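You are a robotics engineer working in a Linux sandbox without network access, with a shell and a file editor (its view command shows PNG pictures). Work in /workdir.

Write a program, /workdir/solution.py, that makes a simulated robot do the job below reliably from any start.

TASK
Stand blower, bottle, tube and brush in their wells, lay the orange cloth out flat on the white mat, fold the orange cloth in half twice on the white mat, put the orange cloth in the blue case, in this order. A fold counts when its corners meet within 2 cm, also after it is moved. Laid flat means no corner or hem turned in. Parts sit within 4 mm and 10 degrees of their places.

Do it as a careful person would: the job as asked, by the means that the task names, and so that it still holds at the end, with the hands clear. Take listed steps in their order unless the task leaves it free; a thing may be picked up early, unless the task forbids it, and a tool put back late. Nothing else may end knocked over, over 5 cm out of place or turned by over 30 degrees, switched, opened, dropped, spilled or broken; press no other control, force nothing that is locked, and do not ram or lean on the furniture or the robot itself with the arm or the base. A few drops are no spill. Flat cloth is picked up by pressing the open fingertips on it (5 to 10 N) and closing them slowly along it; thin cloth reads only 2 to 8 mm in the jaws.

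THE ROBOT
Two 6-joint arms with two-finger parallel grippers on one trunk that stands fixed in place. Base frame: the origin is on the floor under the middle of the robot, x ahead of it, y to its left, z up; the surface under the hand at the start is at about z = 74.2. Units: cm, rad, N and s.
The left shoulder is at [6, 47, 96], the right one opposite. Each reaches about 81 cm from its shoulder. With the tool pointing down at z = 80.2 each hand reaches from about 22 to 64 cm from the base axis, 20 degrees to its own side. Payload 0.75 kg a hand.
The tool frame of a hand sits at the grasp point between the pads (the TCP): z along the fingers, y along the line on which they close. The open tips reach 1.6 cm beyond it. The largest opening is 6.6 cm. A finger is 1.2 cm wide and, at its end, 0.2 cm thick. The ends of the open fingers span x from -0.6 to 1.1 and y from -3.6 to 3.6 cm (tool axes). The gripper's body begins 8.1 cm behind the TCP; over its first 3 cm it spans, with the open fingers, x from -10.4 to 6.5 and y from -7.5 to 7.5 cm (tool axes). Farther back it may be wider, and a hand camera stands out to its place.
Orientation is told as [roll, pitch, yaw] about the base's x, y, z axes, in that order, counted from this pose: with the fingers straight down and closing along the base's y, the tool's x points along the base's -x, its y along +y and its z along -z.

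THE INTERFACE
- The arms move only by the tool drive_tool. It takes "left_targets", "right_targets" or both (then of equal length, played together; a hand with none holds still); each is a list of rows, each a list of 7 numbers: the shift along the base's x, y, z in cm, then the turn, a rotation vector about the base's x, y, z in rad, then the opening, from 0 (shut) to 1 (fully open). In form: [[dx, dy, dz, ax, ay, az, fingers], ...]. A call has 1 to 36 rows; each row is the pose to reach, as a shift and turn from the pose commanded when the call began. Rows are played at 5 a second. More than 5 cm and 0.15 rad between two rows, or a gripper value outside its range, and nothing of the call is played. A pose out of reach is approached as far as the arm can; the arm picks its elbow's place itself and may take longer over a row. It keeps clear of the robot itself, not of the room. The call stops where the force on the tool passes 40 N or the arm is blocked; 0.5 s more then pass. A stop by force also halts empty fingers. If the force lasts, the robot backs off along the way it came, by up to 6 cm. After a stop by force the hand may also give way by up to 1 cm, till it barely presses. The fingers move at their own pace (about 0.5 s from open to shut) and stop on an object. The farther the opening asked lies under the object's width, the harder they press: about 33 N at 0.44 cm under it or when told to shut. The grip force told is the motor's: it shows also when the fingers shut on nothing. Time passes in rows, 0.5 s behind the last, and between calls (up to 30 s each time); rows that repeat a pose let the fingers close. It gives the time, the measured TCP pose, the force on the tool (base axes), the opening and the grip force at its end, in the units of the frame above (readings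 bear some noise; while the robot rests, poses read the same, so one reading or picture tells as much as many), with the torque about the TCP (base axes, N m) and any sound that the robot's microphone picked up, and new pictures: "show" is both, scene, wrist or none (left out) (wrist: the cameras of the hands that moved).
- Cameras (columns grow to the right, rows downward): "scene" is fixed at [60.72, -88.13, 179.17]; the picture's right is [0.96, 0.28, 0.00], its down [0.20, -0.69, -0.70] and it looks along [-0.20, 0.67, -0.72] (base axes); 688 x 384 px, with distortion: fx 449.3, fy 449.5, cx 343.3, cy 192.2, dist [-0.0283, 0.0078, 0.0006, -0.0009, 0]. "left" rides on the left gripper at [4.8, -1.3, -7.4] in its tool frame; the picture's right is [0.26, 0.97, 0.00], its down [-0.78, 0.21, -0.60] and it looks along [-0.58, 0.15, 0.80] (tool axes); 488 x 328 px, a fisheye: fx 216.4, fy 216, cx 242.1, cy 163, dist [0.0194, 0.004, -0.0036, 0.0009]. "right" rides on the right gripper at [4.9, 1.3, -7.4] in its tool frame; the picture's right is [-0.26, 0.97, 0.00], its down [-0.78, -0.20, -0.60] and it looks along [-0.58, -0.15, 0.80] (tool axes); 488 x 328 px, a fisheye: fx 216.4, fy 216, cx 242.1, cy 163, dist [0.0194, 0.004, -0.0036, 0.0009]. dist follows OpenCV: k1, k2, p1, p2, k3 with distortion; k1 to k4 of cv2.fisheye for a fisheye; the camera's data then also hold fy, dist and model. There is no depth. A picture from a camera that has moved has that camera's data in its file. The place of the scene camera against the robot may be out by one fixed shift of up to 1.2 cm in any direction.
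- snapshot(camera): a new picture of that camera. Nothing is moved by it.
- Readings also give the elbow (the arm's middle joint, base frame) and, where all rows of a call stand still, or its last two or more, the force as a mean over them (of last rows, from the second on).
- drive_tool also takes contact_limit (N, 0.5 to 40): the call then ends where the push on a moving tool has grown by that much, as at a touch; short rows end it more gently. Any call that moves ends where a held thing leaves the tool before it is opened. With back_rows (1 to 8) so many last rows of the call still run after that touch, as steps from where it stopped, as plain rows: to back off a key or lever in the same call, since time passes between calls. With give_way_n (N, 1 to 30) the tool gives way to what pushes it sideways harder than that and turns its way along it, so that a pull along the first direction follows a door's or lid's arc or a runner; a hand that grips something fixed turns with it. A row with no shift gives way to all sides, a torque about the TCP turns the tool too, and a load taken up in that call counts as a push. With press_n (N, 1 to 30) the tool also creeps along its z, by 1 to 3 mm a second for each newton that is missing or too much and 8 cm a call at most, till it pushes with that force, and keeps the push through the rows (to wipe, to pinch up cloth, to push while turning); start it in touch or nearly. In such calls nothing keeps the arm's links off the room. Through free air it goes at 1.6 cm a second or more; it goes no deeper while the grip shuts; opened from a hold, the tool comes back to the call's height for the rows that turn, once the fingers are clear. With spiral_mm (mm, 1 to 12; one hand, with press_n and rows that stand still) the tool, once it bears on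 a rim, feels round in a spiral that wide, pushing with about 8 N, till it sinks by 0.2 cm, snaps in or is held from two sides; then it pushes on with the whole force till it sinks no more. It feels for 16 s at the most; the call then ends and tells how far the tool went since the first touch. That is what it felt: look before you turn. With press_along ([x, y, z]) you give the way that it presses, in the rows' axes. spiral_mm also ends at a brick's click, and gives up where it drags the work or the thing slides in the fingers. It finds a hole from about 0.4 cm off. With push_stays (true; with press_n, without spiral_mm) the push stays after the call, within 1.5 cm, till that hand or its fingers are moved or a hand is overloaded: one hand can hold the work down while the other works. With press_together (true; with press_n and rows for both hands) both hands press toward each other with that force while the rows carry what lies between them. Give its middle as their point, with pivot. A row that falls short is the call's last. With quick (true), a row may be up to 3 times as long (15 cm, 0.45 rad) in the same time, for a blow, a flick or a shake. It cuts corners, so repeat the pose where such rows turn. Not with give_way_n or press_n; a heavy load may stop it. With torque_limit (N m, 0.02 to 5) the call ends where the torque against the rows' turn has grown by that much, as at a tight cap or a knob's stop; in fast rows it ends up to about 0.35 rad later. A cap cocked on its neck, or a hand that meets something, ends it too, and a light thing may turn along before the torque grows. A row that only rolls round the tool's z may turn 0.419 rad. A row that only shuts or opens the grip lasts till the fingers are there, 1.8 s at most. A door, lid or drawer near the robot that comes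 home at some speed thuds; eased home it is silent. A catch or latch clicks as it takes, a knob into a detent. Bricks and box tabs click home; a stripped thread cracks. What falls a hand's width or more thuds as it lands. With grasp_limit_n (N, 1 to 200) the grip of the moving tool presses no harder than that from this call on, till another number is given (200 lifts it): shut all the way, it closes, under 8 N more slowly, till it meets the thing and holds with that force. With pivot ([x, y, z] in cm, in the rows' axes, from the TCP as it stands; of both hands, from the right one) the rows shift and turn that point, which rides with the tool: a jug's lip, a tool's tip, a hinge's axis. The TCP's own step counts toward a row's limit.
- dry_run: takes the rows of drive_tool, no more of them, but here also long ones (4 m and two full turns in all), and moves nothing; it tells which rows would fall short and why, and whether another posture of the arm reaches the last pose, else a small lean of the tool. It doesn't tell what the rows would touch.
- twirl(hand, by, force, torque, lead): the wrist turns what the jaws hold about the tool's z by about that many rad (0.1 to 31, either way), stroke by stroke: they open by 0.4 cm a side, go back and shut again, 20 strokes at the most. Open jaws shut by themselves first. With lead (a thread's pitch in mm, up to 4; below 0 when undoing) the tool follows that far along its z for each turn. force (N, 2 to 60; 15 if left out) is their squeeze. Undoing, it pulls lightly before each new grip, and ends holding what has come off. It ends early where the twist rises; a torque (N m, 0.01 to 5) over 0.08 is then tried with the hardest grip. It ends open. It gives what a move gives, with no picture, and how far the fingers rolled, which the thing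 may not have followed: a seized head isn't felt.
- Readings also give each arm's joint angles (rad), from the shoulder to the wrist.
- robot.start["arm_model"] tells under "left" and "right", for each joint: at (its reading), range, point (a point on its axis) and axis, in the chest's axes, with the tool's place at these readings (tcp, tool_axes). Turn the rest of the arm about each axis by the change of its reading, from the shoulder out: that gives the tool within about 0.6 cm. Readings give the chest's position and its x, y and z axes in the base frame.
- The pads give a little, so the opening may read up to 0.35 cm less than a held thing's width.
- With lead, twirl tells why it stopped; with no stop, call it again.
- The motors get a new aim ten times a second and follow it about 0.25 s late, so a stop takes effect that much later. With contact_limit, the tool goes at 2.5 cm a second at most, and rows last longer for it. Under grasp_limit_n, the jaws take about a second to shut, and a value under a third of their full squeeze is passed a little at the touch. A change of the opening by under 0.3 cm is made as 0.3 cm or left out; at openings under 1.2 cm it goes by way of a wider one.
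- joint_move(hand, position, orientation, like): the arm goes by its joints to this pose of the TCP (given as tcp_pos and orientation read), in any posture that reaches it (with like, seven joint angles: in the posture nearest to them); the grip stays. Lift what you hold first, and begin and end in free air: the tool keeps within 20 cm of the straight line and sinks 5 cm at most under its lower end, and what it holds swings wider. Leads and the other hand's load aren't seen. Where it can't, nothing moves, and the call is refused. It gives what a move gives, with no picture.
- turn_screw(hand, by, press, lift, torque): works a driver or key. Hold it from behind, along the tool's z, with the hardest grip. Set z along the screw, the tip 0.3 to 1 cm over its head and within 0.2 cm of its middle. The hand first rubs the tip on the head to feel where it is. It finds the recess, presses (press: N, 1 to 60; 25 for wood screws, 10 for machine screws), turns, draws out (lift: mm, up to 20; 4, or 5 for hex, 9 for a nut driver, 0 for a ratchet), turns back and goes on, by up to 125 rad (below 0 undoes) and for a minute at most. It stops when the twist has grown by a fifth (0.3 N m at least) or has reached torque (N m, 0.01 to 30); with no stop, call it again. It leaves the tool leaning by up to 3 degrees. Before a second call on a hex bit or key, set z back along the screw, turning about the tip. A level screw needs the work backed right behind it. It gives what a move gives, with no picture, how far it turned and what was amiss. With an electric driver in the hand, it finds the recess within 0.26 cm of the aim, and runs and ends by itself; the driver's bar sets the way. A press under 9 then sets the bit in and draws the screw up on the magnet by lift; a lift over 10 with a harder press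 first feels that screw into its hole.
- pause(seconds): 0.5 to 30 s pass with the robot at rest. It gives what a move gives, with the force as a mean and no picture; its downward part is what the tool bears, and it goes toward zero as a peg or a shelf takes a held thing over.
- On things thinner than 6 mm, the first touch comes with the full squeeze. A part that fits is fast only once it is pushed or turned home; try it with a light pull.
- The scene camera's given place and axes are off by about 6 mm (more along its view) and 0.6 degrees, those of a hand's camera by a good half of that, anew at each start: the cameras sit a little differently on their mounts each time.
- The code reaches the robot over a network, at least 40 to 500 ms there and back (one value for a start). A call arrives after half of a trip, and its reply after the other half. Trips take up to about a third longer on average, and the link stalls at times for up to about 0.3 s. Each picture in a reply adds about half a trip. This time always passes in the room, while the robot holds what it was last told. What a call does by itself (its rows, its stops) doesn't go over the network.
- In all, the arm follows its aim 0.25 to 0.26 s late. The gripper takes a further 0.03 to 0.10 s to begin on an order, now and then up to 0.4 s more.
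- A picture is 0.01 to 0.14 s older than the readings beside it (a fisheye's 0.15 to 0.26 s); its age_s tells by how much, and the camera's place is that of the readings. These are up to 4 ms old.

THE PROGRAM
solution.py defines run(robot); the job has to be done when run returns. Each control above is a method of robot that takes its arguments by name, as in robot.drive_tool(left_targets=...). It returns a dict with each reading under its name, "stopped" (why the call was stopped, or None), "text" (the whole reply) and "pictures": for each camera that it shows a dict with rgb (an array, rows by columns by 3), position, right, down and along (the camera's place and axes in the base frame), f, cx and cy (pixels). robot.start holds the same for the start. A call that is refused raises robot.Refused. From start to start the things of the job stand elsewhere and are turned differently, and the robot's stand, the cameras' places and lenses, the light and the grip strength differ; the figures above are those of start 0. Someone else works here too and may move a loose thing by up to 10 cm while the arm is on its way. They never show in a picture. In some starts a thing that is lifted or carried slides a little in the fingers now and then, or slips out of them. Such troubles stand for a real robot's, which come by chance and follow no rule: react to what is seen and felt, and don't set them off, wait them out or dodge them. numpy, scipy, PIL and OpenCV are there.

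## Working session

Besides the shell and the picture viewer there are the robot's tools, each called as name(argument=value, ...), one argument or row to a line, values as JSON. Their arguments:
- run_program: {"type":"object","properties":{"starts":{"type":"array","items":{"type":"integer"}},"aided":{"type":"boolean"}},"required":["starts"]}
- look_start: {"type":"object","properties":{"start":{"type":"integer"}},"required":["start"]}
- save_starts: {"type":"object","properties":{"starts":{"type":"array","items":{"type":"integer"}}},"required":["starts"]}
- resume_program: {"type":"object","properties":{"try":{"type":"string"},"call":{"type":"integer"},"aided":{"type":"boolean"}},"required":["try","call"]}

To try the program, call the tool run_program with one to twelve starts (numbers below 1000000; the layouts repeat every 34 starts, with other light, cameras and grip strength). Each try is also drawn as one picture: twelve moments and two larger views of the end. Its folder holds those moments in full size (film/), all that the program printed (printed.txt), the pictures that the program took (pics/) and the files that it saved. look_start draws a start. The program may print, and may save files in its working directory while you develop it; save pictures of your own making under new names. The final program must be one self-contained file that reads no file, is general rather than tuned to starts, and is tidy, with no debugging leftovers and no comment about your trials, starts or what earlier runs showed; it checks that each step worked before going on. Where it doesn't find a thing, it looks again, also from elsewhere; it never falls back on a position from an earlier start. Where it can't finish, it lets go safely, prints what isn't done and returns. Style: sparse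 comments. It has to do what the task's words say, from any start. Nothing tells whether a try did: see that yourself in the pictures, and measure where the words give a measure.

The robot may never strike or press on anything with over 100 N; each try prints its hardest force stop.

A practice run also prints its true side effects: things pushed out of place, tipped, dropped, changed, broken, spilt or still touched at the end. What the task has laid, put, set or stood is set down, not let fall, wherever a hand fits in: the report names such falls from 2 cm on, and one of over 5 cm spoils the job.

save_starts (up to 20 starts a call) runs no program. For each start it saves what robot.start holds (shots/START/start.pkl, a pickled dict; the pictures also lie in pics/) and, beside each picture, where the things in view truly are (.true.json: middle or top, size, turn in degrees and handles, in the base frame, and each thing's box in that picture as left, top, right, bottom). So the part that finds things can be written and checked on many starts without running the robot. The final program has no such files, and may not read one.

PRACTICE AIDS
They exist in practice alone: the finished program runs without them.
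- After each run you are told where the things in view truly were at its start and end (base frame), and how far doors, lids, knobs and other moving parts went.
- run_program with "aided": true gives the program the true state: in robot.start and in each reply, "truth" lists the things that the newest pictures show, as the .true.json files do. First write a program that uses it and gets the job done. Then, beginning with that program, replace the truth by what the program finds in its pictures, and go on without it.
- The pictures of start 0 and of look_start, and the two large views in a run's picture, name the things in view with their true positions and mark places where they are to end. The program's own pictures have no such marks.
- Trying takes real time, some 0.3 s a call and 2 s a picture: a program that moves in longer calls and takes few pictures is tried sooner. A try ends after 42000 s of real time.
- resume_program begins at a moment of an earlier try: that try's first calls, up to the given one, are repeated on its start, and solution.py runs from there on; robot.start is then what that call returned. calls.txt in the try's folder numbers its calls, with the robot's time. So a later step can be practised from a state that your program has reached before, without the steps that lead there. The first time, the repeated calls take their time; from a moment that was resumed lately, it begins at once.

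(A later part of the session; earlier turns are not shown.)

```bash
cd /workdir; cat src/a_core.py
```

```text
"""Packs a cleaning kit: four items into their wells, then a cloth, spread and folded twice, into the case."""
import copy
import itertools

import cv2
import numpy as np
from scipy import ndimage, optimize
from scipy.spatial.transform import Rotation

TABLE_Z, MAT_Z = 74.0, 74.2
MAT_HALF = 19.5
NEAR_EDGE, FAR_WALL, SIDE_WALL = -23.5, 31.5, 61.5  # the table's bounds, from the middle of the mat
STAND_X, STAND_Z = 18.0, 83.4  # the front edge of the plate that carries the arms
UP = np.array([0.0, 0.0, 1.0])
TOOL_DOWN = np.diag([-1.0, 1.0, -1.0])
JOINTS = [0, 1, 3, 4, 5, 6]
FULL_OPEN = 6.6
HAND_LENGTH, EASY_REACH = 21.6, 57.5
TIP = np.array([0.26, 0.0, 1.6])


class Trouble(Exception):
    """A step that cannot be done."""


class OutOfReach(Trouble):
    pass


# ---------------------------------------------------------------- geometry

def rot(vector):
    return cv2.Rodrigues(np.asarray(vector, float))[0]


def rotvec(matrix):
    return Rotation.from_matrix(matrix).as_rotvec()


def orthonormal(matrix):
    u, _, v = np.linalg.svd(np.asarray(matrix, float))
    return u @ v


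def norm(v):
    return np.linalg.norm(v, axis=-1)


def unit(v):
    v = np.asarray(v, float)
    return v / (norm(v)[..., None] + 1e-12)


def at_height(xy, z):
    xy = np.asarray(xy, float)
    return np.concatenate([xy[..., :2], np.broadcast_to(z, xy.shape[:-1])[..., None]], -1)


def heading(angle):
    return np.array([np.cos(angle), np.sin(angle), 0.0])


def bearing(v):
    return np.arctan2(v[1], v[0])


def cross(a, b):
    return a[..., 0] * b[..., 1] - a[..., 1] * b[..., 0]


def wrap(angle, period=2 * np.pi):
    return (angle + period / 2) % period - period / 2


def attitude(yaw, tilt=0.0, roll=0.0):
    """Fingers down, swung by tilt towards the bearing yaw, then rolled about their own axis."""
    return rot(UP * yaw) @ rot([0, -tilt, 0]) @ rot(UP * roll) @ TOOL_DOWN


def sample(image, uv):
    uv = np.asarray(uv, np.float32)
    flat = uv.reshape(-1, 1, 2) if uv.ndim != 3 else uv
    out = cv2.remap(image, flat, None, cv2.INTER_LINEAR, borderValue=(np.nan,) * 4)
    return out.reshape(uv.shape[:-1] + image.shape[2:])


def peak(profile, score=None):
    """Sub-sample place and height of each row's maximum."""
    score = np.nan_to_num(profile if score is None else score)
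    rows = np.arange(len(profile))
    j = np.clip(score.argmax(1), 1, profile.shape[1] - 2)
    a, b, c = (np.nan_to_num(profile[rows, j + k]) for k in (-1, 0, 1))
    shift = np.clip(0.5 * (a - c) / np.minimum(a - 2 * b + c, -1e-6), -1, 1)
    return j + shift, np.where((b >= a) & (b >= c), score[rows, j], 0)


# ---------------------------------------------------------------- cameras

BLACK, WHITE, GREEN, TEAL, YELLOW, ORANGE, RED, BLUE = range(8)
# each colour as it is lit plainly, with a sheen, and in shade
PALETTE = np.array([[(32, 32, 32)] * 3, [(130, 130, 130)] * 3, [(82, 116, 95), (82, 116, 95), (40, 58, 46)],
                    [(35, 105, 102), (110, 152, 150), (32, 58, 56)], [(137, 115, 29), (190, 172, 100), (70, 58, 18)],
                    [(165, 88, 38), (190, 125, 85), (80, 42, 18)], [(100, 38, 32), (150, 90, 84), (55, 24, 21)],
                    [(70, 105, 155), (110, 135, 170), (25, 45, 75)]], np.float32)


def tint(rgb):
    level = rgb.mean(-1, keepdims=True)
    return np.concatenate([(rgb - level) / (3 * level + 12), 0.08 * np.log(np.clip(level, 32, 130))], -1)


def likeness(rgb):
    """How much each pixel is of each colour of the palette."""
    tints = tint(PALETTE).reshape(-1, 4)
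    score = (tint(rgb) @ tints.T - 0.5 * norm(tints) ** 2) / 0.03**2
    score = np.exp(score.reshape(rgb.shape[:-1] + PALETTE.shape[:2]).max(-1) - score.max(-1, keepdims=True))
    return score / score.sum(-1, keepdims=True)


class View:
    """A picture with the pose of its camera."""

    def __init__(self, picture):
        self.rgb = picture["rgb"]
        self.p = np.array(picture["position"], float)
        self.R = orthonormal(np.array([picture["right"], picture["down"], picture["along"]]).T)
        self.f = np.array([picture["f"], picture.get("fy", picture["f"])])
        self.c = np.array([picture["cx"], picture["cy"]])
        self.dist = np.r_[picture.get("dist", []), np.zeros(5)]
        self.fisheye = picture.get("model") == "fisheye"
        self.white = np.ones(3)
        self.hidden = None

    def placed(self, p, R):
        view = copy.copy(self)
        view.p, view.R = p, R
        return view

    def project(self, points):
        X = (np.asarray(points, float) - self.p) @ self.R
        k = self.dist
        if self.fisheye:
            r = np.hypot(X[..., 0], X[..., 1]) + 1e-9
            t = np.minimum(np.arctan2(r, X[..., 2]), 1.6)
            bent = t * (1 + t**2 * (k[0] + t**2 * (k[1] + t**2 * (k[2] + t**2 * k[3]))))
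            return X[..., :2] * (bent / r)[..., None] * self.f + self.c
        depth = np.maximum(X[..., 2], 1.0)
        x, y = np.clip(X[..., 0] / depth, -2, 2), np.clip(X[..., 1] / depth, -2, 2)
        r2 = x * x + y * y
        s = 1 + r2 * (k[0] + r2 * (k[1] + r2 * k[4]))
        return np.stack([x * s + 2 * k[2] * x * y + k[3] * (r2 + 2 * x * x),
                         y * s + k[2] * (r2 + 2 * y * y) + 2 * k[3] * x * y], -1) * self.f + self.c

    def rays(self, uv):
        m = (np.asarray(uv, float) - self.c) / self.f
        k = self.dist
        if self.fisheye:
            t = r = norm(m) + 1e-9
            for _ in range(5):
                t = r / (1 + t**2 * (k[0] + t**2 * (k[1] + t**2 * (k[2] + t**2 * k[3]))))
            return np.concatenate([m * (np.sin(t) / r)[..., None], np.cos(t)[..., None]], -1) @ self.R.T
        x, y = m[..., 0], m[..., 1]
        for _ in range(5):
            r2 = x * x + y * y
            s = 1 + r2 * (k[0] + r2 * (k[1] + r2 * k[4]))
            x, y = ((m[..., 0] - 2 * k[2] * x * y - k[3] * (r2 + 2 * x * x)) / s,
                    (m[..., 1] - k[2] * (r2 + 2 * y * y) - 2 * k[3] * x * y) / s)
        return unit(np.stack([x, y, np.ones_like(x)], -1)) @ self.R.T

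    def on_plane(self, uv, z):
        ray = self.rays(uv)
        return self.p + ray * ((z - self.p[2]) / np.minimum(ray[..., 2], -1e-3))[..., None]

    def colours(self, blur=0.7):
        rgb = cv2.GaussianBlur(self.rgb.astype(np.float32), (0, 0), blur) / self.white.astype(np.float32)
        if self.hidden is not None:
            rgb[self.hidden] = np.nan
        return rgb

    def across(self, points, tangents, reach):
        """Pixel strips that cross an outline from its left to its right."""
        uv = self.project(points)
        t = unit(self.project(points + 0.02 * unit(tangents)) - uv)
        normal = np.c_[-t[:, 1], t[:, 0]]
        steps = np.arange(-reach, reach + 0.1, 0.5)
        return uv, normal, steps, uv[:, None] + normal[:, None] * steps[None, :, None]

    def edges(self, points, outward, colours, reach):
        """Looks near these points for where their colours end; gives which were found, the pixels and normals."""
        uv, normal, steps, strips = self.across(points, np.cross(outward, points - self.p), reach + 4)
        rgb = sample(self.colours(0.5), strips)
        change = norm(rgb[:, 10:-6] - rgb[:, 6:-10])
        ends = (change > 7) & (change >= ndimage.maximum_filter1d(change, 3))
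        if colours is not None:
            inner, outer = rgb[:, 4:-12] + 4, rgb[:, 12:-4] + 4
            brighter = np.log(inner.mean(-1) / outer.mean(-1)) * np.where(colours == BLACK, -1, 1)[:, None]
            richer = ((tint(inner) - tint(outer))[..., :3] * unit(tint(PALETTE[colours, :1])[..., :3])).sum(-1)
            ends &= np.where(colours[:, None] <= WHITE, brighter > 0.12, richer > 0.02)
        j, height = peak(change, np.where(ends, np.sqrt(change) * (1 - 0.05 * np.abs(steps[8:-8])), 0))
        return height > 0, uv + normal * (steps[8] + 0.5 * j)[:, None], normal


def greenness(rgb):
    return (rgb[..., 1] - rgb[..., 0]) / (rgb.sum(-1) + 20)


class Grid:
    """A top view of a level plane; rows run along x and columns along y."""

    def __init__(self, centre, half, step):
        half = np.broadcast_to(half, 2)
        self.step = step
        self.origin = np.asarray(centre[:2], float) - half
        self.shape = tuple(int(round(2 * h / step)) + 1 for h in half)
        self.xy = self.origin + step * np.stack(np.indices(self.shape), -1)

    def draw(self, view, image, z):
        return sample(image, view.project(at_height(self.xy, z)))

    def cell(self, xy):
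        return (np.asarray(xy)[..., :2] - self.origin) / self.step


# ---------------------------------------------------------------- the mat as a landmark

class Mat:
    def __init__(self, centre, yaw):
        self.centre, self.yaw = at_height(centre, MAT_Z), yaw
        self.R = rot(UP * yaw)
        along = np.arange(-17, 17.1)
        sides = [heading(yaw + k * np.pi / 2) for k in range(4)]
        self.edge = np.vstack([self.centre + MAT_HALF * n + np.outer(along, np.cross(n, UP)) for n in sides])
        self.tangent = np.repeat([np.cross(n, UP) for n in sides], len(along), 0)

    def point(self, x, y, z=0.0):
        return self.centre + self.R @ np.array([x, y, z], float)

    def local(self, points):
        return (at_height(points, MAT_Z) - self.centre) @ self.R[:, :2]

    def ground(self, points):
        return np.where(np.abs(self.local(points)).max(-1) < MAT_HALF, MAT_Z, TABLE_Z)

    def on_table(self, points, margin=0.0):
        x, y = np.moveaxis(self.local(points), -1, 0)
        return (x > NEAR_EDGE + margin) & (x < FAR_WALL - margin) & (np.abs(y) < SIDE_WALL - margin)

    @classmethod
    def find(cls, views):
        """The best match of a white square in a green surround, or None."""
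        grid = Grid((48, 0), (50, 60), 0.5)
        evidence = np.zeros((2,) + grid.shape, np.float32)
        for view in views:
            top = np.nan_to_num(grid.draw(view, view.colours(), MAT_Z))
            green = (greenness(top) > 0.075) & (top[..., 1] > top[..., 2])
            white = ~green & (top.min(-1) > 0.7 * top.max(-1)) & (top.min(-1) > 0.62 * np.percentile(top.min(-1), 95))
            evidence += np.array([white, green]) * (1.0 if view.fisheye else 2.0)
        offsets = Grid((0, 0), 30, 0.5).xy
        best = (0.0, None, None)
        for yaw in np.radians(np.arange(-44, 46, 2)):
            reach = np.abs(offsets @ rot(UP * yaw)[:2, :2]).max(-1)
            inner = ((reach > MAT_HALF - 4) & (reach < MAT_HALF)).astype(np.float32)
            outer = ((reach > MAT_HALF) & (reach < MAT_HALF + 3)).astype(np.float32)
            sums = [cv2.filter2D(evidence[0] - evidence[1], -1, k / k.sum(), borderType=cv2.BORDER_CONSTANT)
                    for k in (inner, -outer)]
            score = np.minimum(sums[0], -sums[1]) + 0.5 * (sums[0] - sums[1])
            i = np.unravel_index(score.argmax(), score.shape)
            if score[i] > best[0]:
                best = (score[i], grid.xy[i], yaw)
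        return cls(best[1], best[2]) if best[0] > 0.5 else None

    def edges_in(self, view, reach):
        """Edge points of the mat, the pixels where they show, and the edge normals there."""
        uv, normal, steps, strips = view.across(self.edge, self.tangent, reach + 4)
        rgb = sample(view.colours(), strips)
        red, green = rgb[..., 0], greenness(rgb)
        fits = ((green[:, :-12] - green[:, 12:] > 0.05) & (green[:, :-12] > 0.07) & (np.abs(green[:, 12:]) < 0.07)
                & (red[:, 12:] > 1.5 * red[:, :-12]) & (red[:, :-12] > 15) & (rgb[:, :-12, 1] > rgb[:, :-12, 2]))
        rise = red[:, 8:-4] - red[:, 4:-8]
        j, height = peak(rise, np.where(fits, rise, 0))
        found = height > 8
        return self.edge[found], (uv + normal * (steps[6] + 0.5 * j)[:, None])[found], normal[found]

    def white_in(self, view):
        inside = self.centre + 0.85 * (self.edge - self.centre)
        rgb = sample(view.rgb.astype(np.float32), view.project(inside))
        rgb = rgb[(rgb.min(-1) > 70) & (rgb.min(-1) > 0.7 * rgb.max(-1)) & (rgb.max(-1) < 250)]
        return rgb / rgb.mean(-1, keepdims=True)


def finger_outline():
    """Points and tangents on the outline of the open fingertips, in tool axes."""
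    runs = (([-0.22, 3.33, 1.59], [0.74, 3.33, 1.59], np.linspace(0.25, 0.75, 6), -1),
            ([-0.22, 3.33, 1.59], [-0.574, 3.425, 0.59], np.linspace(0.3, 3, 10), 1),
            ([0.74, 3.586, 1.59], [0.947, 4.005, 0.59], np.linspace(0.3, 2.5, 10), -1))
    points, tangents = [], []
    for side in (-1, 1):
        for a, b, steps, sense in runs:
            a, b = np.multiply(a, [1, side, 1]), np.multiply(b, [1, side, 1])
            points += [a + (b - a) * t for t in steps]
            tangents += [(b - a) * sense * side] * len(steps)
    return np.array(points), np.array(tangents)


# ---------------------------------------------------------------- one arm

class Arm:
    """Kinematics, calibration and motion of one arm. Poses are true TCP poses unless named nominal."""

    # joint zeros, base shift, base tilt, link lengths, camera shift, camera turn, tool shift
    PRIOR = np.r_[0.04, 0.015, 0.015, [0.04] * 3, 2.0, 2.0, 0.6, [0.01] * 2, [0.2] * 2, [0.5] * 3, [0.006] * 3, [0.05] * 3]
    FRICTION = np.array([2.0, 19.5, 5.5, 2.0, 3.5, 1.0]) / 1000

    def __init__(self, rig, name):
        self.rig, self.name = rig, name
        self.side = 1 if name == "left" else -1
        start = rig.reading
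        model = start["arm_model"][name]
        chest, axes = np.array(start["chest position"]), orthonormal(np.array(start["chest axes"]).T)
        self.q0 = np.array(model["at"])[JOINTS]
        self.limits = np.array(model["range"])[JOINTS]
        self.points = chest + np.array(model["point"])[JOINTS] @ axes.T
        self.axes = unit(np.array(model["axis"])[JOINTS]) @ axes.T
        self.p0, self.R0 = chest + axes @ model["tcp"], axes @ orthonormal(np.array(model["tool_axes"]).T)
        self.shoulder = self.points[1]
        self.errors = np.zeros(len(self.PRIOR))
        self.play = np.zeros(6)
        self.grip = 1.0
        self.white = np.ones(3)
        self.hidden = None
        self.mount = None
        self.sightings = []
        self.finger_edges = None

    # -- model

    @property
    def q(self):
        return np.array(self.rig.reading[self.name + "_joint angles"])[JOINTS]

    @property
    def opening(self):
        return self.rig.reading[self.name + "_opening"]

    @property
    def pose(self):
        return self.forward(self.q)[:2]

    @property
    def tip(self):
        p, R = self.pose
        return p + R @ TIP

    @property
    def closing(self):
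        return bearing(self.pose[1][:, 1])

    @property
    def slope(self):
        return self.pose[1][2, 1]

    @property
    def force(self):
        return np.array(self.rig.reading[self.name + "_contact_force"])

    def forward(self, q, errors=None):
        """TCP, tool axes, and the points and axes of the joints."""
        e = self.errors if errors is None else errors
< truncated 7 characters > R = rot([e[9], e[10], 0])
        t = self.shoulder - R @ self.shoulder + e[6:9]
        points, axes = np.empty((6, 3)), np.empty((6, 3))
        for i in range(6):
            if i in (2, 3):
                t = t + R @ unit(self.points[i] - self.points[i - 1]) * e[9 + i]
            points[i], axes[i] = R @ self.points[i] + t, R @ self.axes[i]
            R = R @ rot(self.axes[i] * (q[i] + e[i] - self.q0[i]))
            t = points[i] - R @ self.points[i]
        return R @ (self.p0 + self.R0 @ e[19:22]) + t, R @ self.R0, points, axes

    def nominal(self, q):
        return self.forward(q, np.zeros_like(self.errors))[:2]

    def inverse(self, p, R, q=None, slack=False):
        """Joint readings for a pose, well inside the joints' ranges, or None; with slack, near enough will do."""
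        if q is None:
            yaw = bearing(p - 20 * R[:, 2] - self.shoulder)
            roll = rotvec(attitude(yaw).T @ R)[2]
            q = np.array([-self.side * yaw, 0.3, 1.3, 0, 1.2, roll * np.sign(self.axes[5] @ self.R0[:, 2])])
        low, high = self.limits[:, 0] + 0.08, self.limits[:, 1] - 0.08
        low[2] = 0.3 if slack else 0.45
        for _ in range(25):
            now, turn, points, axes = self.forward(q)
            miss = np.r_[p - now, 20 * rotvec(R @ turn.T)]
            if np.abs(miss).max() < 0.005:
                return q
            J = np.vstack([np.cross(axes, now - points).T, 20 * axes.T])
            step = np.linalg.solve(J.T @ J + 0.05 * np.eye(6), J.T @ miss)
            q = np.clip(q + step * min(1, 0.5 / np.abs(step).max()), low, high)
        return q if slack and np.abs(miss).max() < 1.5 else None

    def leaning(self, tip, closing, leans):
        """The first of these leans (level vectors, rad) that leaves the arm an easy reach, else the best."""
        tilts = norm(leans)[:, None]
        along = unit(leans) * np.sin(tilts) - UP * np.cos(tilts)
        wrist = tip - HAND_LENGTH * along - self.shoulder - self.errors[6:9]
        reach = norm(wrist) + 0.25 * np.maximum(0.0, -wrist[:, 2])
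        best = np.argmin(np.maximum(reach, EASY_REACH))
        z = along[best]
        y = unit(np.cross(z, heading(closing + np.pi / 2)))
        R = np.array([np.cross(y, z), y, z]).T
        return (tip - R @ TIP, R), reach[best]

    def hand(self, tip, closing, lean=np.zeros(3)):
        """A pose with the fingertips at tip and tool y along the bearing closing, leaning out as far as the reach needs."""
        outward = heading(bearing(tip - self.shoulder))
        return self.leaning(tip, closing, lean + np.outer(np.linspace(0, 1.3, 200), outward))[0]

    def level_hand(self, tip, closing, lean=np.zeros(3)):
        """As hand, but with both fingertips at one height; None where no such pose reaches."""
        across = heading(closing + np.pi / 2)
        outward = across * np.sign(across @ (tip - self.shoulder))
        pose, reach = self.leaning(tip, closing, np.outer(np.arange(lean @ outward, 0.76, 0.02), outward))
        return pose if reach < EASY_REACH + 0.8 else None

    def reach(self, pose):
        """How far the wrist lies from the shoulder."""
        p, R = pose
        return norm(p + R @ TIP - HAND_LENGTH * R[:, 2] - self.shoulder - self.errors[6:9])

    def reaches(self, *poses):
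        """Whether these poses keep the elbow and the wrist bent."""
        return all(self.reach(pose) < EASY_REACH + 0.8 and (q := self.inverse(*pose)) is not None and q[4] > 0.17 for pose in poses)

    def camera(self, p, R, errors=None):
        e = self.errors if errors is None else errors
        return p + R @ (self.mount[0] + e[13:16]), R @ rot(e[16:19]) @ self.mount[1]

    def view(self, reading):
        view = View(reading["pictures"][self.name])
        view.q = np.array(reading[self.name + "_joint angles"])[JOINTS]
        view.opening = reading[self.name + "_opening"]
        view.white = self.white
        p, R = self.nominal(view.q)
        if self.mount is None:
            self.mount = R.T @ (view.p - p), R.T @ view.R
        view.hidden = self.hidden if view.opening > FULL_OPEN - 0.3 else None
        # the camera's given place is finer than the joint readings
        _, _, points, axes = self.forward(view.q, np.zeros_like(self.errors))
        J = np.vstack([np.cross(axes, view.p - points).T, 20 * axes.T])
        miss = np.r_[view.p - p - R @ self.mount[0], 20 * rotvec(view.R @ (R @ self.mount[1]).T)]
        view.q = view.q + np.linalg.solve(J.T @ J + 25 * np.eye(6), J.T @ miss)
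        return self.corrected(view)

    def corrected(self, view, errors=None):
        tool = self.forward(view.q, errors)[:2]
        view = view.placed(*self.camera(*tool, errors))
        view.tool = tool
        return view

    # -- calibration

    def fit(self, scale):
        def misses(e):
            parts = [e / self.PRIOR * scale]
            for view, (points, pixels, normal) in self.sightings:
                parts.append(0.5 * ((self.corrected(view, e).project(points) - pixels) * normal).sum(1))
            if self.finger_edges:
                view, points, pixels, normal = self.finger_edges
                seen = view.placed(*self.camera(np.zeros(3), np.eye(3), e)).project(points)
                parts.append(0.7 * ((seen - pixels) * normal).sum(1))
            return np.concatenate(parts)

        for _ in range(3):
            r = misses(self.errors)
            J = np.array([misses(self.errors + d) - r for d in np.diag(self.PRIOR * 0.01)]).T / 0.01
            weight = 1 / (1 + (r / scale) ** 2)
            weight[:len(self.PRIOR)] = 1
            self.errors = self.errors - self.PRIOR * np.linalg.solve(J.T * weight @ J, J.T * weight @ r)
        return np.median(np.abs(r[len(self.PRIOR):])) * 2

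    def calibrate(self, views, mat):
        """Fits the arm's errors to the mat's edges and the outline of the fingers; gives the miss in pixels."""
        backdrop = np.percentile([view.rgb.mean(-1) for view in views], 80, axis=0).astype(np.float32)
        backdrop = cv2.GaussianBlur(backdrop, (0, 0), 0.7)
        outline, tangents = finger_outline()
        for reach in (45, 25, 12, 5, 3):
            self.sightings = [(view, mat.edges_in(self.corrected(view), reach)) for view in views]
            if reach < 30:
                in_hand = views[0].placed(*self.camera(np.zeros(3), np.eye(3)))
                uv, normal, steps, strips = in_hand.across(outline, tangents, reach + 1)
                grey = sample(backdrop, strips)
                j, height = peak(grey[:, 4:] - grey[:, :-4])
                found = height > 8
                pixels = uv + normal * (steps[2] + 0.5 * j)[:, None]
                self.finger_edges = views[0], outline[found], pixels[found], normal[found]
            miss = self.fit(reach / 10)
        blobs = ndimage.label(backdrop < 0.4 * np.percentile(backdrop, 90))[0]
        rim = np.r_[blobs[-1], blobs[:, 0], blobs[:, -1]]
        self.hidden = ndimage.binary_dilation(ndimage.binary_fill_holes(np.isin(blobs, rim[rim > 0])), iterations=3)
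        whites = np.vstack([mat.white_in(self.corrected(view)) for view in views])
        if len(whites) > 20:
            self.white = np.median(whites, 0)
        return miss if sum(len(s[1][0]) for s in self.sightings) > 150 else np.inf

    # -- motion

    def lead(self, q, play):
        """How far the joints must be told past q to get there against sag and friction."""
        _, _, points, _ = self.forward(q)
        arm = norm((0.45 * points[2] + 0.55 * points[5] - self.shoulder)[:2])
        return q + self.FRICTION * play - np.array([0, 0.0006 * arm, 0, 0, 0, 0])

    def sweep(self, start, end, shares):
        """Poses on the way between two, swung about the shoulder and with the wrist kept off its stop."""
        ends = []
        for p, R in (start, end):
            yaw = bearing(p - self.shoulder)
            R = rot(-UP * yaw) @ R
            lean = unit(np.cross(R[:, 2], UP)) * np.arccos(np.clip(-R[2, 2], -1, 1))
            ends.append(np.r_[yaw, norm((p - self.shoulder)[:2]), p[2], lean, rotvec(rot(-lean) @ R @ TOOL_DOWN)[2]])
        change = ends[1] - ends[0]
        if abs(wrap(change[-1])) < 0.6:
            change[-1] = wrap(change[-1])
        return [(at_height(self.shoulder + x[1] * heading(x[0]), x[2]), rot(UP * x[0]) @ rot(x[3:6]) @ attitude(x[6]))
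                for x in ends[0] + np.outer(shares, change)]

    def passes(self, start, end):
        return self.reaches(*self.sweep(start, end, np.linspace(0.1, 0.9, 9)))

    def rows(self, poses, grips):
        """Rows of drive_tool that take the true tool through these poses, with the joints and their play at the end."""
        q, play = self.q, self.play
        p0, R0 = self.nominal(self.lead(q, play))
        rows, last = [], np.zeros(6)
        for (p, R), grip in zip(poses, grips):
            ahead = self.inverse(p, R, q, slack=True)
            if ahead is None:
                raise OutOfReach(f"the {self.name} hand cannot reach {np.round(p)}")
            play = np.clip(play + (ahead - q) / np.maximum(0.15 * self.FRICTION, 0.001), -1, 1)
            q = ahead
            p, R = self.nominal(self.lead(q, play))
            step = np.r_[p - p0, rotvec(R @ R0.T)] - last
            last = last + step / max(1, norm(step[:3]) / 4.9, norm(step[3:]) / 0.145)
            rows.append([*map(float, last), float(grip)])
        return rows, q, play


class Rig:
    """The robot: both arms, their cameras and the scene camera."""

    def __init__(self, robot):
        self.robot = robot
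        self.reading = robot.start
        self.left, self.right = Arm(self, "left"), Arm(self, "right")
        self.arms = self.left, self.right
        self.scene_pose = None
        self.scene_white = np.ones(3)

    def call(self, tool, **arguments):
        try:
            reply = getattr(self.robot, tool)(**arguments)
        except self.robot.Refused as refusal:
            raise Trouble(f"{tool} was refused: {refusal}") from refusal
        self.reading = {**self.reading, **reply}
        return reply

    def look(self, arm):
        return arm.view({**self.reading, **self.call("snapshot", camera=arm.name)})

    def scene(self, reply=None):
        view = View((reply or self.call("snapshot", camera="scene"))["pictures"]["scene"])
        view.white = self.scene_white
        return view.placed(*self.scene_pose) if self.scene_pose else view

    def follow(self, paths, grips=None, rest=1, **options):
        """Plays equally long lists of poses, one for each arm; gives the reason for a stop, if any."""
        grips = grips or {}
        paths = {arm: list(path) + [path[-1]] * rest for arm, path in paths.items()}
        count = len(next(iter(paths.values())))
        openings = {arm: np.r_[np.linspace(arm.grip, grips.get(arm, arm.grip), count - rest + 1)[1:],
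                               [grips.get(arm, arm.grip)] * rest] for arm in paths}
        for arm, path in paths.items():
            if count > 36:
                arm.rows(path, openings[arm])
        for part in np.array_split(np.arange(count), -(-count // 36)):
            before = {arm: arm.q for arm in paths}
            plans = {arm: arm.rows([path[i] for i in part], openings[arm][part]) for arm, path in paths.items()}
            reply = self.call("drive_tool", **{arm.name + "_targets": plan[0] for arm, plan in plans.items()}, **options)
            for arm, (_, q, play) in plans.items():
                # a joint that has not moved has only taken up play
                taken_up = np.clip(play + (q - arm.q) / arm.FRICTION, -1, 1)
                arm.play = play if reply["stopped"] else np.where(np.abs(arm.q - before[arm]) > 0.005, play, taken_up)
                arm.grip = openings[arm][part[-1]]
            if reply["stopped"]:
                return reply["stopped"]
        return None

    def move(self, routes, grips=None, step=2.5, rest=1, **options):
        """Sweeps each arm through its list of poses, all in step."""
        def rows_for(arm, leg):
            poses = arm.sweep(*routes[arm][leg:leg + 2], np.linspace(0, 1, 7))
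            return 6 * max(max(norm(b[0] - a[0]) / step, norm(rotvec(b[1] @ a[1].T)) / min(0.1, 0.06 * step))
                           for a, b in zip(poses, poses[1:]))

        routes = {arm: [arm.pose] + list(route) for arm, route in routes.items()}
        paths = {arm: [] for arm in routes}
        for leg in range(len(next(iter(routes.values()))) - 1):
            shares = np.linspace(0, 1, int(max(rows_for(arm, leg) for arm in routes)) + 2)[1:]
            for arm, route in routes.items():
                paths[arm] += arm.sweep(*route[leg:leg + 2], shares)
        return self.follow(paths, grips, rest, **options)

    def trace(self, routes, grips=None, step=2.0, rest=1, leans=None, **options):
        """Moves the fingertips through lists of (point, bearing of closing), all in step."""
        nodes, leans = {}, {**dict.fromkeys(routes, np.zeros(3)), **(leans or {})}
        for arm, route in routes.items():
            closing = route[0][1] + wrap(arm.closing - route[0][1])
            nodes[arm] = np.array([[*arm.tip, closing]] + [[*point, angle] for point, angle in route])
        misfit = {arm: rotvec(arm.pose[1] @ arm.hand(n[0, :3], n[0, 3], leans[arm])[1].T) for arm, n in nodes.items()}
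        rows = np.max([np.maximum(norm(np.diff(n[:, :3], axis=0)) / step, np.abs(np.diff(n[:, 3])) / 0.09)
                       for n in nodes.values()], axis=0)
        rows[0] = max(rows[0], max(norm(m) for m in misfit.values()) / 0.08, 1)
        marks = np.r_[0, np.cumsum(rows)]
        times = np.linspace(0, marks[-1], int(marks[-1]) + 2)[1:]
        paths = {arm: [] for arm in routes}
        for arm, n in nodes.items():
            for time in times:
                node = np.array([np.interp(time, marks, column) for column in n.T])
                R = rot(misfit[arm] * max(0, 1 - time / marks[1])) @ arm.hand(node[:3], node[3], leans[arm])[1]
                paths[arm].append((node[:3] - R @ TIP, R))
        return self.follow(paths, grips, rest, **options)

    def go(self, arm, *poses, grip=None, **options):
        return self.move({arm: poses}, None if grip is None else {arm: grip}, **options)

    def lower(self, arm, pose, heights, **options):
        """Comes down towards a pose in stages, each of which corrects what friction left of the last."""
        for height in heights:
            if self.go(arm, (pose[0] + height * UP, pose[1]), step=0.8, **options):
                return False
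        return True

    def fingers(self, grips, rows=2, **options):
        """Sets the openings and leaves the arms as they are."""
        targets = {arm.name + "_targets": [[0.0] * 6 + [float(g)] for g in np.r_[np.linspace(arm.grip, grip, rows + 1)[1:], grip]]
                   for arm, grip in grips.items()}
        for arm, grip in grips.items():
            arm.grip = grip
        return self.call("drive_tool", **targets, **options)
```

```bash
cd /workdir; grep -n "^def \|^class " dev.py | tr '\n' ' '; echo; sed -n '/^def record/,/^def [a-z_]*(/p' dev.py; sed -n '/^def note/,/^def [a-z_]*(/p' dev.py;  sed -n '/^def draw_note/,/^def [a-z_]*(/p' dev.py; sed -n '/^def pairs/,/^def [a-z_]*(/p' dev.py; cat both.py brief.sh multi.py many.py; ls runs | tail -8; nproc
```

```text
5:def state_of(c): 9:class U(pickle.Unpickler): 12:def plain(o): 17:def unplain(o): 25:def dump(o,name): pickle.dump(plain(o),open(name+'.pkl','wb')) 26:def load(name): return unplain(pickle.load(open(name if name.endswith('.pkl') else name+'.pkl','rb'))) 27:def checkpoint(c,name): 29:def restore(cls,robot,name): 40:def truth(c,name): 42:def sheet(ims,name,cols=3,scale=1): 51:def log(*a): 53:def ct(c): 56:class Exp: 72:def pinch(c,goals,width=4.0,force=4,z=MAT_Z,hover=6,rows=6): 86:def held(c,x,z,half,turn,y=0): 89:def run2(c,*ws,**k): return c.trace({a:[w[a] for w in ws] for a in c.arms},**k) 90:def forces(c): return c.reading['left_contact_force'],c.reading['right_contact_force'] 91:def lay(e,near=-15.5): 105:def reach_pinch(c,a,p,yaw): 109:def pinch2(c,goals,force=4,z=MAT_Z,rows=7,keep=1.0): 130:def overview(e,tag=''): 133:def slope(a): return np.degrees(a.pose[1][2,1]) 134:def press(c,arms,rows,force): 136:def pinch3(c,a,p,cl,w,force=4,bias=0,fix=True,rows=7): 151:def unpinch(c,a,w,force=3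): 154:def tr(c,item,foot): 159:def record(cls,robot,body): 176:def overlay(v,it,f,axis=UP,h=None,size=380): 185:def note(c,o): 191:def draw_note(n,k=0,size=420,half=27,o=None,label=''): 203:def snap(c,tag,*arms): 211:def HOOK(*a): pass 212:def zoom(c,tag,p,half=60): 216:def lay_exp(robot,variants,far=1,name='029_start3'): 233:def pairs(c): 236:def seen(c,h=37): 238:def trial(c,arm,point,closing,w,press,rows=6,drift=np.zeros(3),squeeze=200,lift=3,tag='',lean=np.zeros(3),undo=True): 251:def close(c,arm,p,tag,swings=(0,),h=13): 258:def stroke(c,lines,press=2,closing=None,w=0.0,rate=.6): 269:def corners_log(c,tag): 271:def cc(c): 273:def eye(c,arm,p,yaw,dist=9,h=3.5,lean=.75): 276:def edge_trial(c,arm,edge,inward,f,slope,press=5,gap=1.0,lift=7,flip=False,lean=np.zeros(3),squeeze=200): 284:def prows(c,arm,poses,grips,press=None): 291:def finger_pose(point,R,sign,w): 294:def grip_trial(c,arm,kind,edge,inward,flip,idx,f=4,slope=.05,press=5,lift=7,push=3): 317:class Still: 319:def left_end(c): o=cc(c); return at_height([o[[1,2],0].max()+2,o[[1,2],1].max()],MAT_Z),np.array([0,-1,0.]),True,[1,2] 320:def right_hem(c): o=cc(c); return at_height([o[[0,3],0].min(),o[[0,3],1].max()+2],MAT_Z),np.array([1,0,0.]),False,[0,3] 321:def rel(c,tag): 325:def big(c,tag,arm): 327:def snap(c,tag,*arms): 332:def two(c,o,hem=2.0,fold=1.2,lean=.45,flip=0,end=1.0,press=9,back=.5,shift=0,low=2.0): 348:def one(c,o,hem=3.0,shift=0,press=9,top=16,end=-13.5,start=4): 359:def tiny(c,tag,arm,n=8): 361:def stages(c,arm,point,closing,w=6.5,press=9,rows=2,drift=0,marks=(5.5,4.5,3.5,2.5,1.3,0),slope=0,tag=''): 373:def popq(): 377:def gather(c,arm,g,press,stop,rise,rows=5): 389:def topview(c,arm,p,tag,n=8): 392:def wide(c,tag,arm,n=6): 394:def snap(c,tag,*arms): 400:def side(c,arm,p,tag,yaw=-np.pi/2,n=6,dist=6,h=4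): 405:def hands(c,tag,n=6): 409:def top(c,tag,h=37,half=20): 
def record(cls,robot,body):
    c=cls(robot) if isinstance(cls,type) else cls; c0=Rig.look; shots=[]
    def look(self,arm):
        v=c0(self,arm); v.truth=self.reading.get('truth'); v.t=self.reading['t']; shots.append(v); return v
    Rig.look=look
    call0=Rig.call; n=[0]
    def call(self,tool,**k):
        r=call0(self,tool,**k); n[0]+=1
        m=truth(self,'mat')
        if m and self.mat is not None and hasattr(self,'calibrated') and not hasattr(self,'off'): self.off=self.mat.centre-m['top']
        if r.get('stopped') and 'contact_limit' not in k: log('STOP',n[0],r['stopped'])
        return r
    Rig.call=call; Rig.ncalls=n
    try: body(c)
    except Exception as ex:
        log('FAILED',c.reading['t'],traceback.format_exc()[-600:]); print('FAILED',repr(ex))
    dump(shots,'shots')
def overlay(v,it,f,axis=UP,h=None,size=380):
def note(c,o):
    t=truth(c,'cloth'); own=np.array(t['own_corners'])+getattr(c,'off',0) if t else None
    NOTES.append(dict(views=o.views,centre=o.centre,own=own,t=c.reading['t'],open=t and t['lies_open'],top=t and t['top_z'],mat=c.mat))
    dump(NOTES[-1],'note%02d'%(len(NOTES)-1))
    log('SEEN',len(NOTES)-1,c.reading['t'],'area',round(o.area),o.whole,t and (t['lies_open'],t['top_z']),
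        ' '.join(f"{i}:{v.score:.2f}"+('*%d'%norm(own-v.point).argmin() if t and norm(own-v.point).min()<1.2 else '') for i,v in enumerate(o.vertices)))
def draw_note(n,k=0,size=420,half=27,o=None,label=''):
def draw_note(n,k=0,size=420,half=27,o=None,label=''):
    o=o or Outline(n['views'],n['centre']); g=Grid(o.centre,half,2*half/size); v=o.views[k]
    im=np.nan_to_num(g.draw(v,v.rgb.astype(np.float32),MAT_Z+.1)).clip(0,255).astype(np.uint8)[::-1,::-1].copy()
    px=lambda p: tuple(int(x) for x in (size-g.cell(p))[::-1])
    for p in o.points[::3]: cv2.circle(im,px(p),0,(0,0,255),-1)
    for i,x in enumerate(o.vertices):
        cv2.putText(im,f'{i}:{x.score:.1f}',tuple(np.add(px(x.point+2.2*x.outward),(-14,4)).tolist()),0,.42,(0,0,160),1)
    if n['own'] is not None:
        for i,p in enumerate(n['own']): cv2.circle(im,px(p),5,(0,255,255),1)
    cv2.putText(im,f"{label} {n['open']}",(4,16),0,.55,(255,0,255),2)
    return im
SNAPS=[]
def snap(c,tag,*arms):
def pairs(c):
    if not truth(c,'cloth'): return None
    o=np.array(truth(c,'cloth')['own_corners']); return np.array([norm(o[i]-o[j]) for i,j in ((0,1),(1,2),(2,3),(3,0),(0,2),(1,3))])
def seen(c,h=37):
from lib import *
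import sys
d='runs/'+sys.argv[1] if len(sys.argv)>1 else sorted(glob.glob('runs/*'))[-1]; N=[load(f) for f in sorted(glob.glob(d+'/note??.pkl'))]
parts=[]
if N:
    sheet([draw_note(n,0,316,24,label=str(i)) for i,n in enumerate(N)],'v/c.png',5); parts.append(cv2.imread('v/c.png'))
if os.path.exists(d+'/sheet.png') and len(sys.argv)<3: parts.append(cv2.imread(d+'/sheet.png'))
if parts:
    W=max(p.shape[1] for p in parts)
    cv2.imwrite('v/a.png',np.vstack([cv2.copyMakeBorder(x,0,0,0,W-x.shape[1],0) for x in parts]))
L=open(d+'/log.txt').read(); L=L[max(0,L.find('SEEN 0')):]
if len(sys.argv)<3: print(d); print(''.join(l[:210].rstrip()+'\n' for l in L.splitlines()))
#!/bin/bash
python3 both.py $1 | cut -c1-170 | grep -v "^ *[0-9.]* *down\|closing\|pinched\|   pull\|stroke\|^STEP spread" | sed -e 's/pairs.*top/top/' -e 's/True (\(.*\)) 0:.*/(\1)/' -e 's/CALL//' | awk '/^SEEN/{printf "\n%s",$0;next} /^   shape|^   true/{printf "%s",$0;next} {printf "\n   %s",$0}' | sed -e 's/   */ /g'
from lib import *
import sys
rows=[]
for name in sys.argv[1:]:
    d='runs/'+name; N=[load(f) for f in sorted(glob.glob(d+'/note??.pkl'))]
    ims=[draw_note(n,0,176,24,label=str(i)) for i,n in enumerate(N)]
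    ims+= [np.zeros_like(ims[0])]*(-len(ims)%9)
    rows+=ims
sheet(rows,'v/a.png',9)
import sys,glob,cv2,numpy as np,os
ds=sorted(glob.glob('runs/*'))[-int(sys.argv[1]):]; P=[]
for d in ds:
    L=open(d+'/log.txt').read(); print(d); print(''.join(l[:170].rstrip()+'\n' for l in L[max(0,L.find('SEEN 0')):].splitlines() if not l.startswith(('  down','  closing','  pinched','  hang'))),end='')
    if os.path.exists(d+'/sheet.png'): P.append(cv2.imread(d+'/sheet.png'))
W=max(p.shape[1] for p in P); cv2.imwrite('v/a.png',np.vstack([cv2.copyMakeBorder(x,0,0,0,W-x.shape[1],0) for x in P]))
076_start3
077_start3
078_start3
079_start3
080_start3
081_start3
082_start3
083_start3
2
```

```bash
cd /workdir; cat src/b_survey.py; grep -n "def \|^class " src/c_things.py src/d_items.py
```

```text
# ---------------------------------------------------------------- getting to know the workplace

class Cell(Rig):
    """The robot in its workplace, with everything measured against the mat."""

    def __init__(self, robot):
        super().__init__(robot)
        self.mat = None

    def home(self, arm):
        p = arm.shoulder + np.array([25.0, -9.0 * arm.side, 6.0])
        return p, attitude(bearing(p - arm.shoulder))

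    def park(self, *arms):
        routes = {}
        for arm in arms:
            p, R = arm.pose
            routes[arm] = [(at_height(p, max(p[2], 92.0)), R), self.home(arm)]
        self.move(routes, step=3.5)

    def radial(self, arm, p, tilt=0.0, roll=0.0):
        return np.asarray(p, float), attitude(bearing(p - arm.shoulder), tilt, roll)

    def find_mat(self):
        start = self.robot.start
        views = [self.scene(start)] + [arm.view(start) for arm in self.arms]
        for lean in (0.0, 0.3, None):
            self.mat = Mat.find(views)
            if self.mat:
                return
            if lean is None:
                raise Trouble("the white mat is not to be seen")
            for arm in self.arms:
                self.go(arm, (self.home(arm)[0] + 6 * UP, attitude(-arm.side * (0.9 - 2 * lean), lean)))
                views.append(self.look(arm))
            views.append(self.scene())

    def calibration_views(self, arm, plan):
        views = []
        for reach, turn, z, tilt, roll in plan:
            yaw = bearing(self.mat.centre - arm.shoulder) + arm.side * turn
            pose = at_height(arm.shoulder + reach * heading(yaw), z), attitude(yaw, tilt, arm.side * roll)
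            try:
                self.go(arm, pose, step=3.5, rest=2)
            except OutOfReach:
                continue
            views.append(self.look(arm))
        return views

    def calibrate(self):
        self.find_mat()
        plans = ([(32, 0.0, 101, 0.05, 0.0), (40, 0.45, 101, -0.25, -1.1), (50, 0.35, 99, 0.0, -1.0), (50, 0.0, 100, -0.3, 0.0),
                  (47, -0.2, 96, 0.0, 0.9), (40, -0.15, 94, 0.4, 0.6), (46, 0.0, 108, 0.35, -0.4)],
                 [(36, 0.2, 104, 0.0, -0.4), (52, 0.1, 97, -0.2, -0.5), (44, -0.1, 99, 0.1, 0.5), (36, -0.1, 96, 0.2, 0.2)])
        self.park(*self.arms)
        for arm in self.arms:
            views = []
            for plan in plans:
                views += self.calibration_views(arm, plan)
                if views and arm.calibrate(views, self.mat) < 0.45:
                    break
            else:
                raise Trouble(f"the {arm.name} camera does not make out the mat")
            if arm is self.left:
                self.mat = Mat(self.mat.centre[:2] - arm.errors[6:8], self.mat.yaw)
                arm.errors[6:8] = 0
                arm.calibrate(views, self.mat)
            self.park(arm)
        self.calibrate_scene()

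    def calibrate_scene(self):
        given = self.scene()
        prior = np.r_[[1.5] * 3, [0.015] * 3]
        x = np.zeros(6)

        def moved(x):
            return given.placed(given.p + x[:3], rot(x[3:]) @ given.R)

        for reach in (14, 6, 3):
            points, pixels, normal = self.mat.edges_in(moved(x), reach)
            x = optimize.least_squares(
                lambda x: np.r_[((moved(x).project(points) - pixels) * normal).sum(1), 0.5 * x / prior],
                x, x_scale=prior, loss="soft_l1", f_scale=reach / 8).x
        view = moved(x)
        self.scene_pose = view.p, view.R
        whites = self.mat.white_in(view)
        if len(whites) > 20:
            self.scene_white = np.median(whites, 0)
src/c_things.py:5:def axes_about(axis):
src/c_things.py:10:class Item:
src/c_things.py:13:    def __init__(self, name, parts, hold, squeeze):
src/c_things.py:22:    def upright(self):
src/c_things.py:25:    def radius(self, h):
src/c_things.py:28:    def colour(self, h):
src/c_things.py:32:    def spheres(self):
src/c_things.py:36:    def shown(self, points, eye):
src/c_things.py:42:    def outline(self, eye):
src/c_things.py:61:    def guess(self, view, mat, level, axes):
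src/c_things.py:88:    def match(self, views, foot, axis, freedom, reaches=(7, 3, 1.5), squash=np.eye(3)):
src/c_things.py:92:        def pose(x):
src/c_things.py:97:        def misses(x):
src/c_things.py:113:    def find(self, views, mat, ground, fallen=False):
src/c_things.py:133:class Case:
src/c_things.py:140:    def __init__(self, x, y, yaw):
src/c_things.py:144:    def point(self, x, y, z):
src/c_things.py:147:    def local(self, points):
src/c_things.py:150:    def well(self, item):
src/c_things.py:153:    def gap(self, points):
src/c_things.py:158:    def spheres(self):
src/c_things.py:165:    def guess(cls, view, mat):
src/c_things.py:181:    def matched(self, view, names):
src/c_things.py:197:            def misses(x, start=case):
src/c_things.py:207:def kit():
src/d_items.py:9:class Lost(Trouble):
src/d_items.py:13:def hand_gap(pose, opening, balls):
src/d_items.py:23:class ItemHands(Cell):
src/d_items.py:26:    def __init__(self, robot):
src/d_items.py:35:    def take_turn(self, arm):
src/d_items.py:40:    def rise(self, arm, z=89.0):
src/d_items.py:45:    def viewpoint(self, arm, target, height, swing=0.0, back=0.25, dip=0.42):
src/d_items.py:55:    def look_at(self, arm, target, height=27.0, swing=0.0):
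src/d_items.py:64:    def lookouts(self, last=None):
src/d_items.py:74:    def note_heap(self, view):
src/d_items.py:81:    def ground(self, item, point):
src/d_items.py:88:    def find(self, item, views, fallen=False):
src/d_items.py:91:    def locate(self, item, fallen=False):
src/d_items.py:106:    def see_case(self, view):
src/d_items.py:119:    def place_case(self, case):
src/d_items.py:124:    def locate_case(self):
src/d_items.py:135:    def room(self, pose):
src/d_items.py:143:    def obstacles(self, but=None):
src/d_items.py:147:    def opening_for(item):
src/d_items.py:151:    def grasp_pose(item, foot, yaw, tilt):
src/d_items.py:156:    def stand_off(item, pose):
src/d_items.py:160:    def clearance(self, pose, above, opening, balls):
src/d_items.py:164:    def approach(self, arm, item, foot, tilts, opening, margin=0.0):
src/d_items.py:180:    def mat_places(self, item, cost):
src/d_items.py:184:        def crowding(foot):
src/d_items.py:190:    def free_place(self, arm, item, tilt, start, aside=False):
src/d_items.py:192:        def cost(foot):
src/d_items.py:203:    def way_to_well(self, item):
src/d_items.py:213:    def close_on(self, arm, item):
src/d_items.py:224:    def check_grip(self, arm, item):
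src/d_items.py:230:    def inspect(self, arm, item):
src/d_items.py:247:    def pick(self, arm, item, pose_for, above):
src/d_items.py:268:    def pick_standing(self, arm, item, yaw, tilt):
src/d_items.py:269:        def pose_for(item):
src/d_items.py:274:    def holding_pose(self, foot, yaw):
src/d_items.py:280:    def foot_in(self, pose):
src/d_items.py:283:    def carry(self, arm, item, goal, lowest):
src/d_items.py:307:    def let_go(self, arm, item, opening):
src/d_items.py:313:    def set_down(self, arm, item, foot, yaw):
src/d_items.py:322:    def put_back(self, arm, item):
src/d_items.py:328:    def insert(self, item):
src/d_items.py:365:    def in_well(self, item):
src/d_items.py:374:    def lying_pose(self, item, foot, axis, R):
src/d_items.py:379:    def lying_grasp(self, arm, item, foot, axis, attitudes):
src/d_items.py:389:    def pick_lying(self, arm, item, R):
src/d_items.py:390:        def pose_for(item):
src/d_items.py:395:    def stand_up(self, item):
src/d_items.py:397:        def over_the_top(axis):
src/d_items.py:414:    def lay_better(self, arm, item, R, attitudes_for):
src/d_items.py:433:    def fetch(self, item):
src/d_items.py:447:    def rid_hand(self):
src/d_items.py:459:    def pack(self, item):
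```

```bash
cd /workdir; cp -r src src_bak7; python3 - <<'E'
s=open('src/f_cloth.py').read()
s=s.replace('''        self.release({arm: -V.get("sweep", 0) * arm.side * self.mat.R[:, 1] for arm in grips})
''','''        if V.get("out"):
            half += V["out"]
            along(hold(end, 0.5), step=0.6)
        if V.get("unpinch"):
            self.land(grips, 2)
            self.bear_down({arm: [(s * V["unpinch"] * arm.side * self.mat.R[:, 1], min(1, V.get("rate", 1) * s) * V.get("w", 3.6) / FULL_OPEN) for s in np.r_[np.linspace(0, 1, 9)[1:], 1]] for arm in grips}, 2, grasp_limit_n=200)
            return self.lift_off(grips)
        self.release({arm: -V.get("sweep", 0) * arm.side * self.mat.R[:, 1] for arm in grips})
''')
open('src/f_cloth.py','w').write(s)
import json
seq=[[1, 0.7, 1.4], [-1, 1.4, 0.7], [1, 0.7, 0.7], [-1, 0.7, 0.7]]
json.dump([{"in":2,"out":2,"seq":seq},{"in":2,"unpinch":4.0,"rate":1.5,"seq":seq}],open('queue.json','w'))
E
./build.sh e44.py
```

```text
(no output)
```

resume_program(
  try="045_start3",
  call=388,
  aided=true,
)

```text
start 3: the program ran to its end; ended at 832 s after 83 calls; force stops 0; side effects: none; picture: runs/084_start3/film.png
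truly, at the start (base frame, cm): black air blower middle [65.7, 27.0, 79.4], turned -166.0 degrees; white spray bottle middle [56.9, 35.1, 79.1], turned 154.0 degrees; yellow swab tube middle [44.6, 55.5, 78.2], turned 93.0 degrees; red keyboard brush middle [54.5, 29.1, 78.6], turned -87.0 degrees; orange cloth middle [31.4, 35.8, 75.7], its own corners [[27.6, 35.3, 74.1], [34.2, 29.2, 74.1], [34.2, 30.2, 76.7], [34.9, 48.3, 74.2]], 24% lying open; white mat top [43.5, 6.0, 74.2], turned -90.0 degrees; blue case top [37.0, -27.5, 74.4], turned -90.0 degrees; blue case middle [40.2, -27.5, 75.5], turned -90.0 degrees
truly, at the end (base frame, cm): black air blower middle [51.3, -19.9, 79.8], turned 75.0 degrees; white spray bottle middle [51.5, -26.3, 79.5], turned 95.0 degrees; yellow swab tube middle [51.3, -31.6, 78.6], turned 29.0 degrees; red keyboard brush middle [51.4, -36.6, 79.0], turned -137.0 degrees; orange cloth middle [40.6, 4.7, 74.6], its own corners [[54.6, -5.1, 74.3], [53.1, 18.0, 74.4], [26.3, 16.5, 75.4], [29.5, -1.7, 74.3]], 81% lying open; white mat top [43.5, 6.0, 74.2], turned -90.0 degrees; blue case top [36.8, -27.9, 74.4], turned -90.0 degrees; blue case middle [40.0, -27.9, 75.5], turned -90.0 degrees
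```

resume_program(
  try="045_start3",
  call=388,
  aided=true,
)

```text
start 3: the program ran to its end; ended at 826 s after 86 calls; force stops 0; side effects: none; picture: runs/085_start3/film.png
truly, at the start (base frame, cm): black air blower middle [65.7, 27.0, 79.4], turned -166.0 degrees; white spray bottle middle [56.9, 35.1, 79.1], turned 154.0 degrees; yellow swab tube middle [44.6, 55.5, 78.2], turned 93.0 degrees; red keyboard brush middle [54.5, 29.1, 78.6], turned -87.0 degrees; orange cloth middle [31.4, 35.8, 75.7], its own corners [[27.6, 35.3, 74.1], [34.2, 29.2, 74.1], [34.2, 30.2, 76.7], [34.9, 48.3, 74.2]], 24% lying open; white mat top [43.5, 6.0, 74.2], turned -90.0 degrees; blue case top [37.0, -27.5, 74.4], turned -90.0 degrees; blue case middle [40.2, -27.5, 75.5], turned -90.0 degrees
truly, at the end (base frame, cm): black air blower middle [51.3, -19.9, 79.8], turned 75.0 degrees; white spray bottle middle [51.5, -26.3, 79.5], turned 95.0 degrees; yellow swab tube middle [51.3, -31.6, 78.6], turned 29.0 degrees; red keyboard brush middle [51.4, -36.6, 79.0], turned -137.0 degrees; orange cloth middle [45.8, 6.2, 74.8], its own corners [[58.9, -8.1, 74.8], [59.4, 20.3, 75.2], [35.7, 20.9, 74.3], [32.9, -5.9, 74.3]], 86% lying open; white mat top [43.5, 6.0, 74.2], turned -90.0 degrees; blue case top [36.8, -27.9, 74.4], turned -90.0 degrees; blue case middle [40.0, -27.9, 75.5], turned -90.0 degrees
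```

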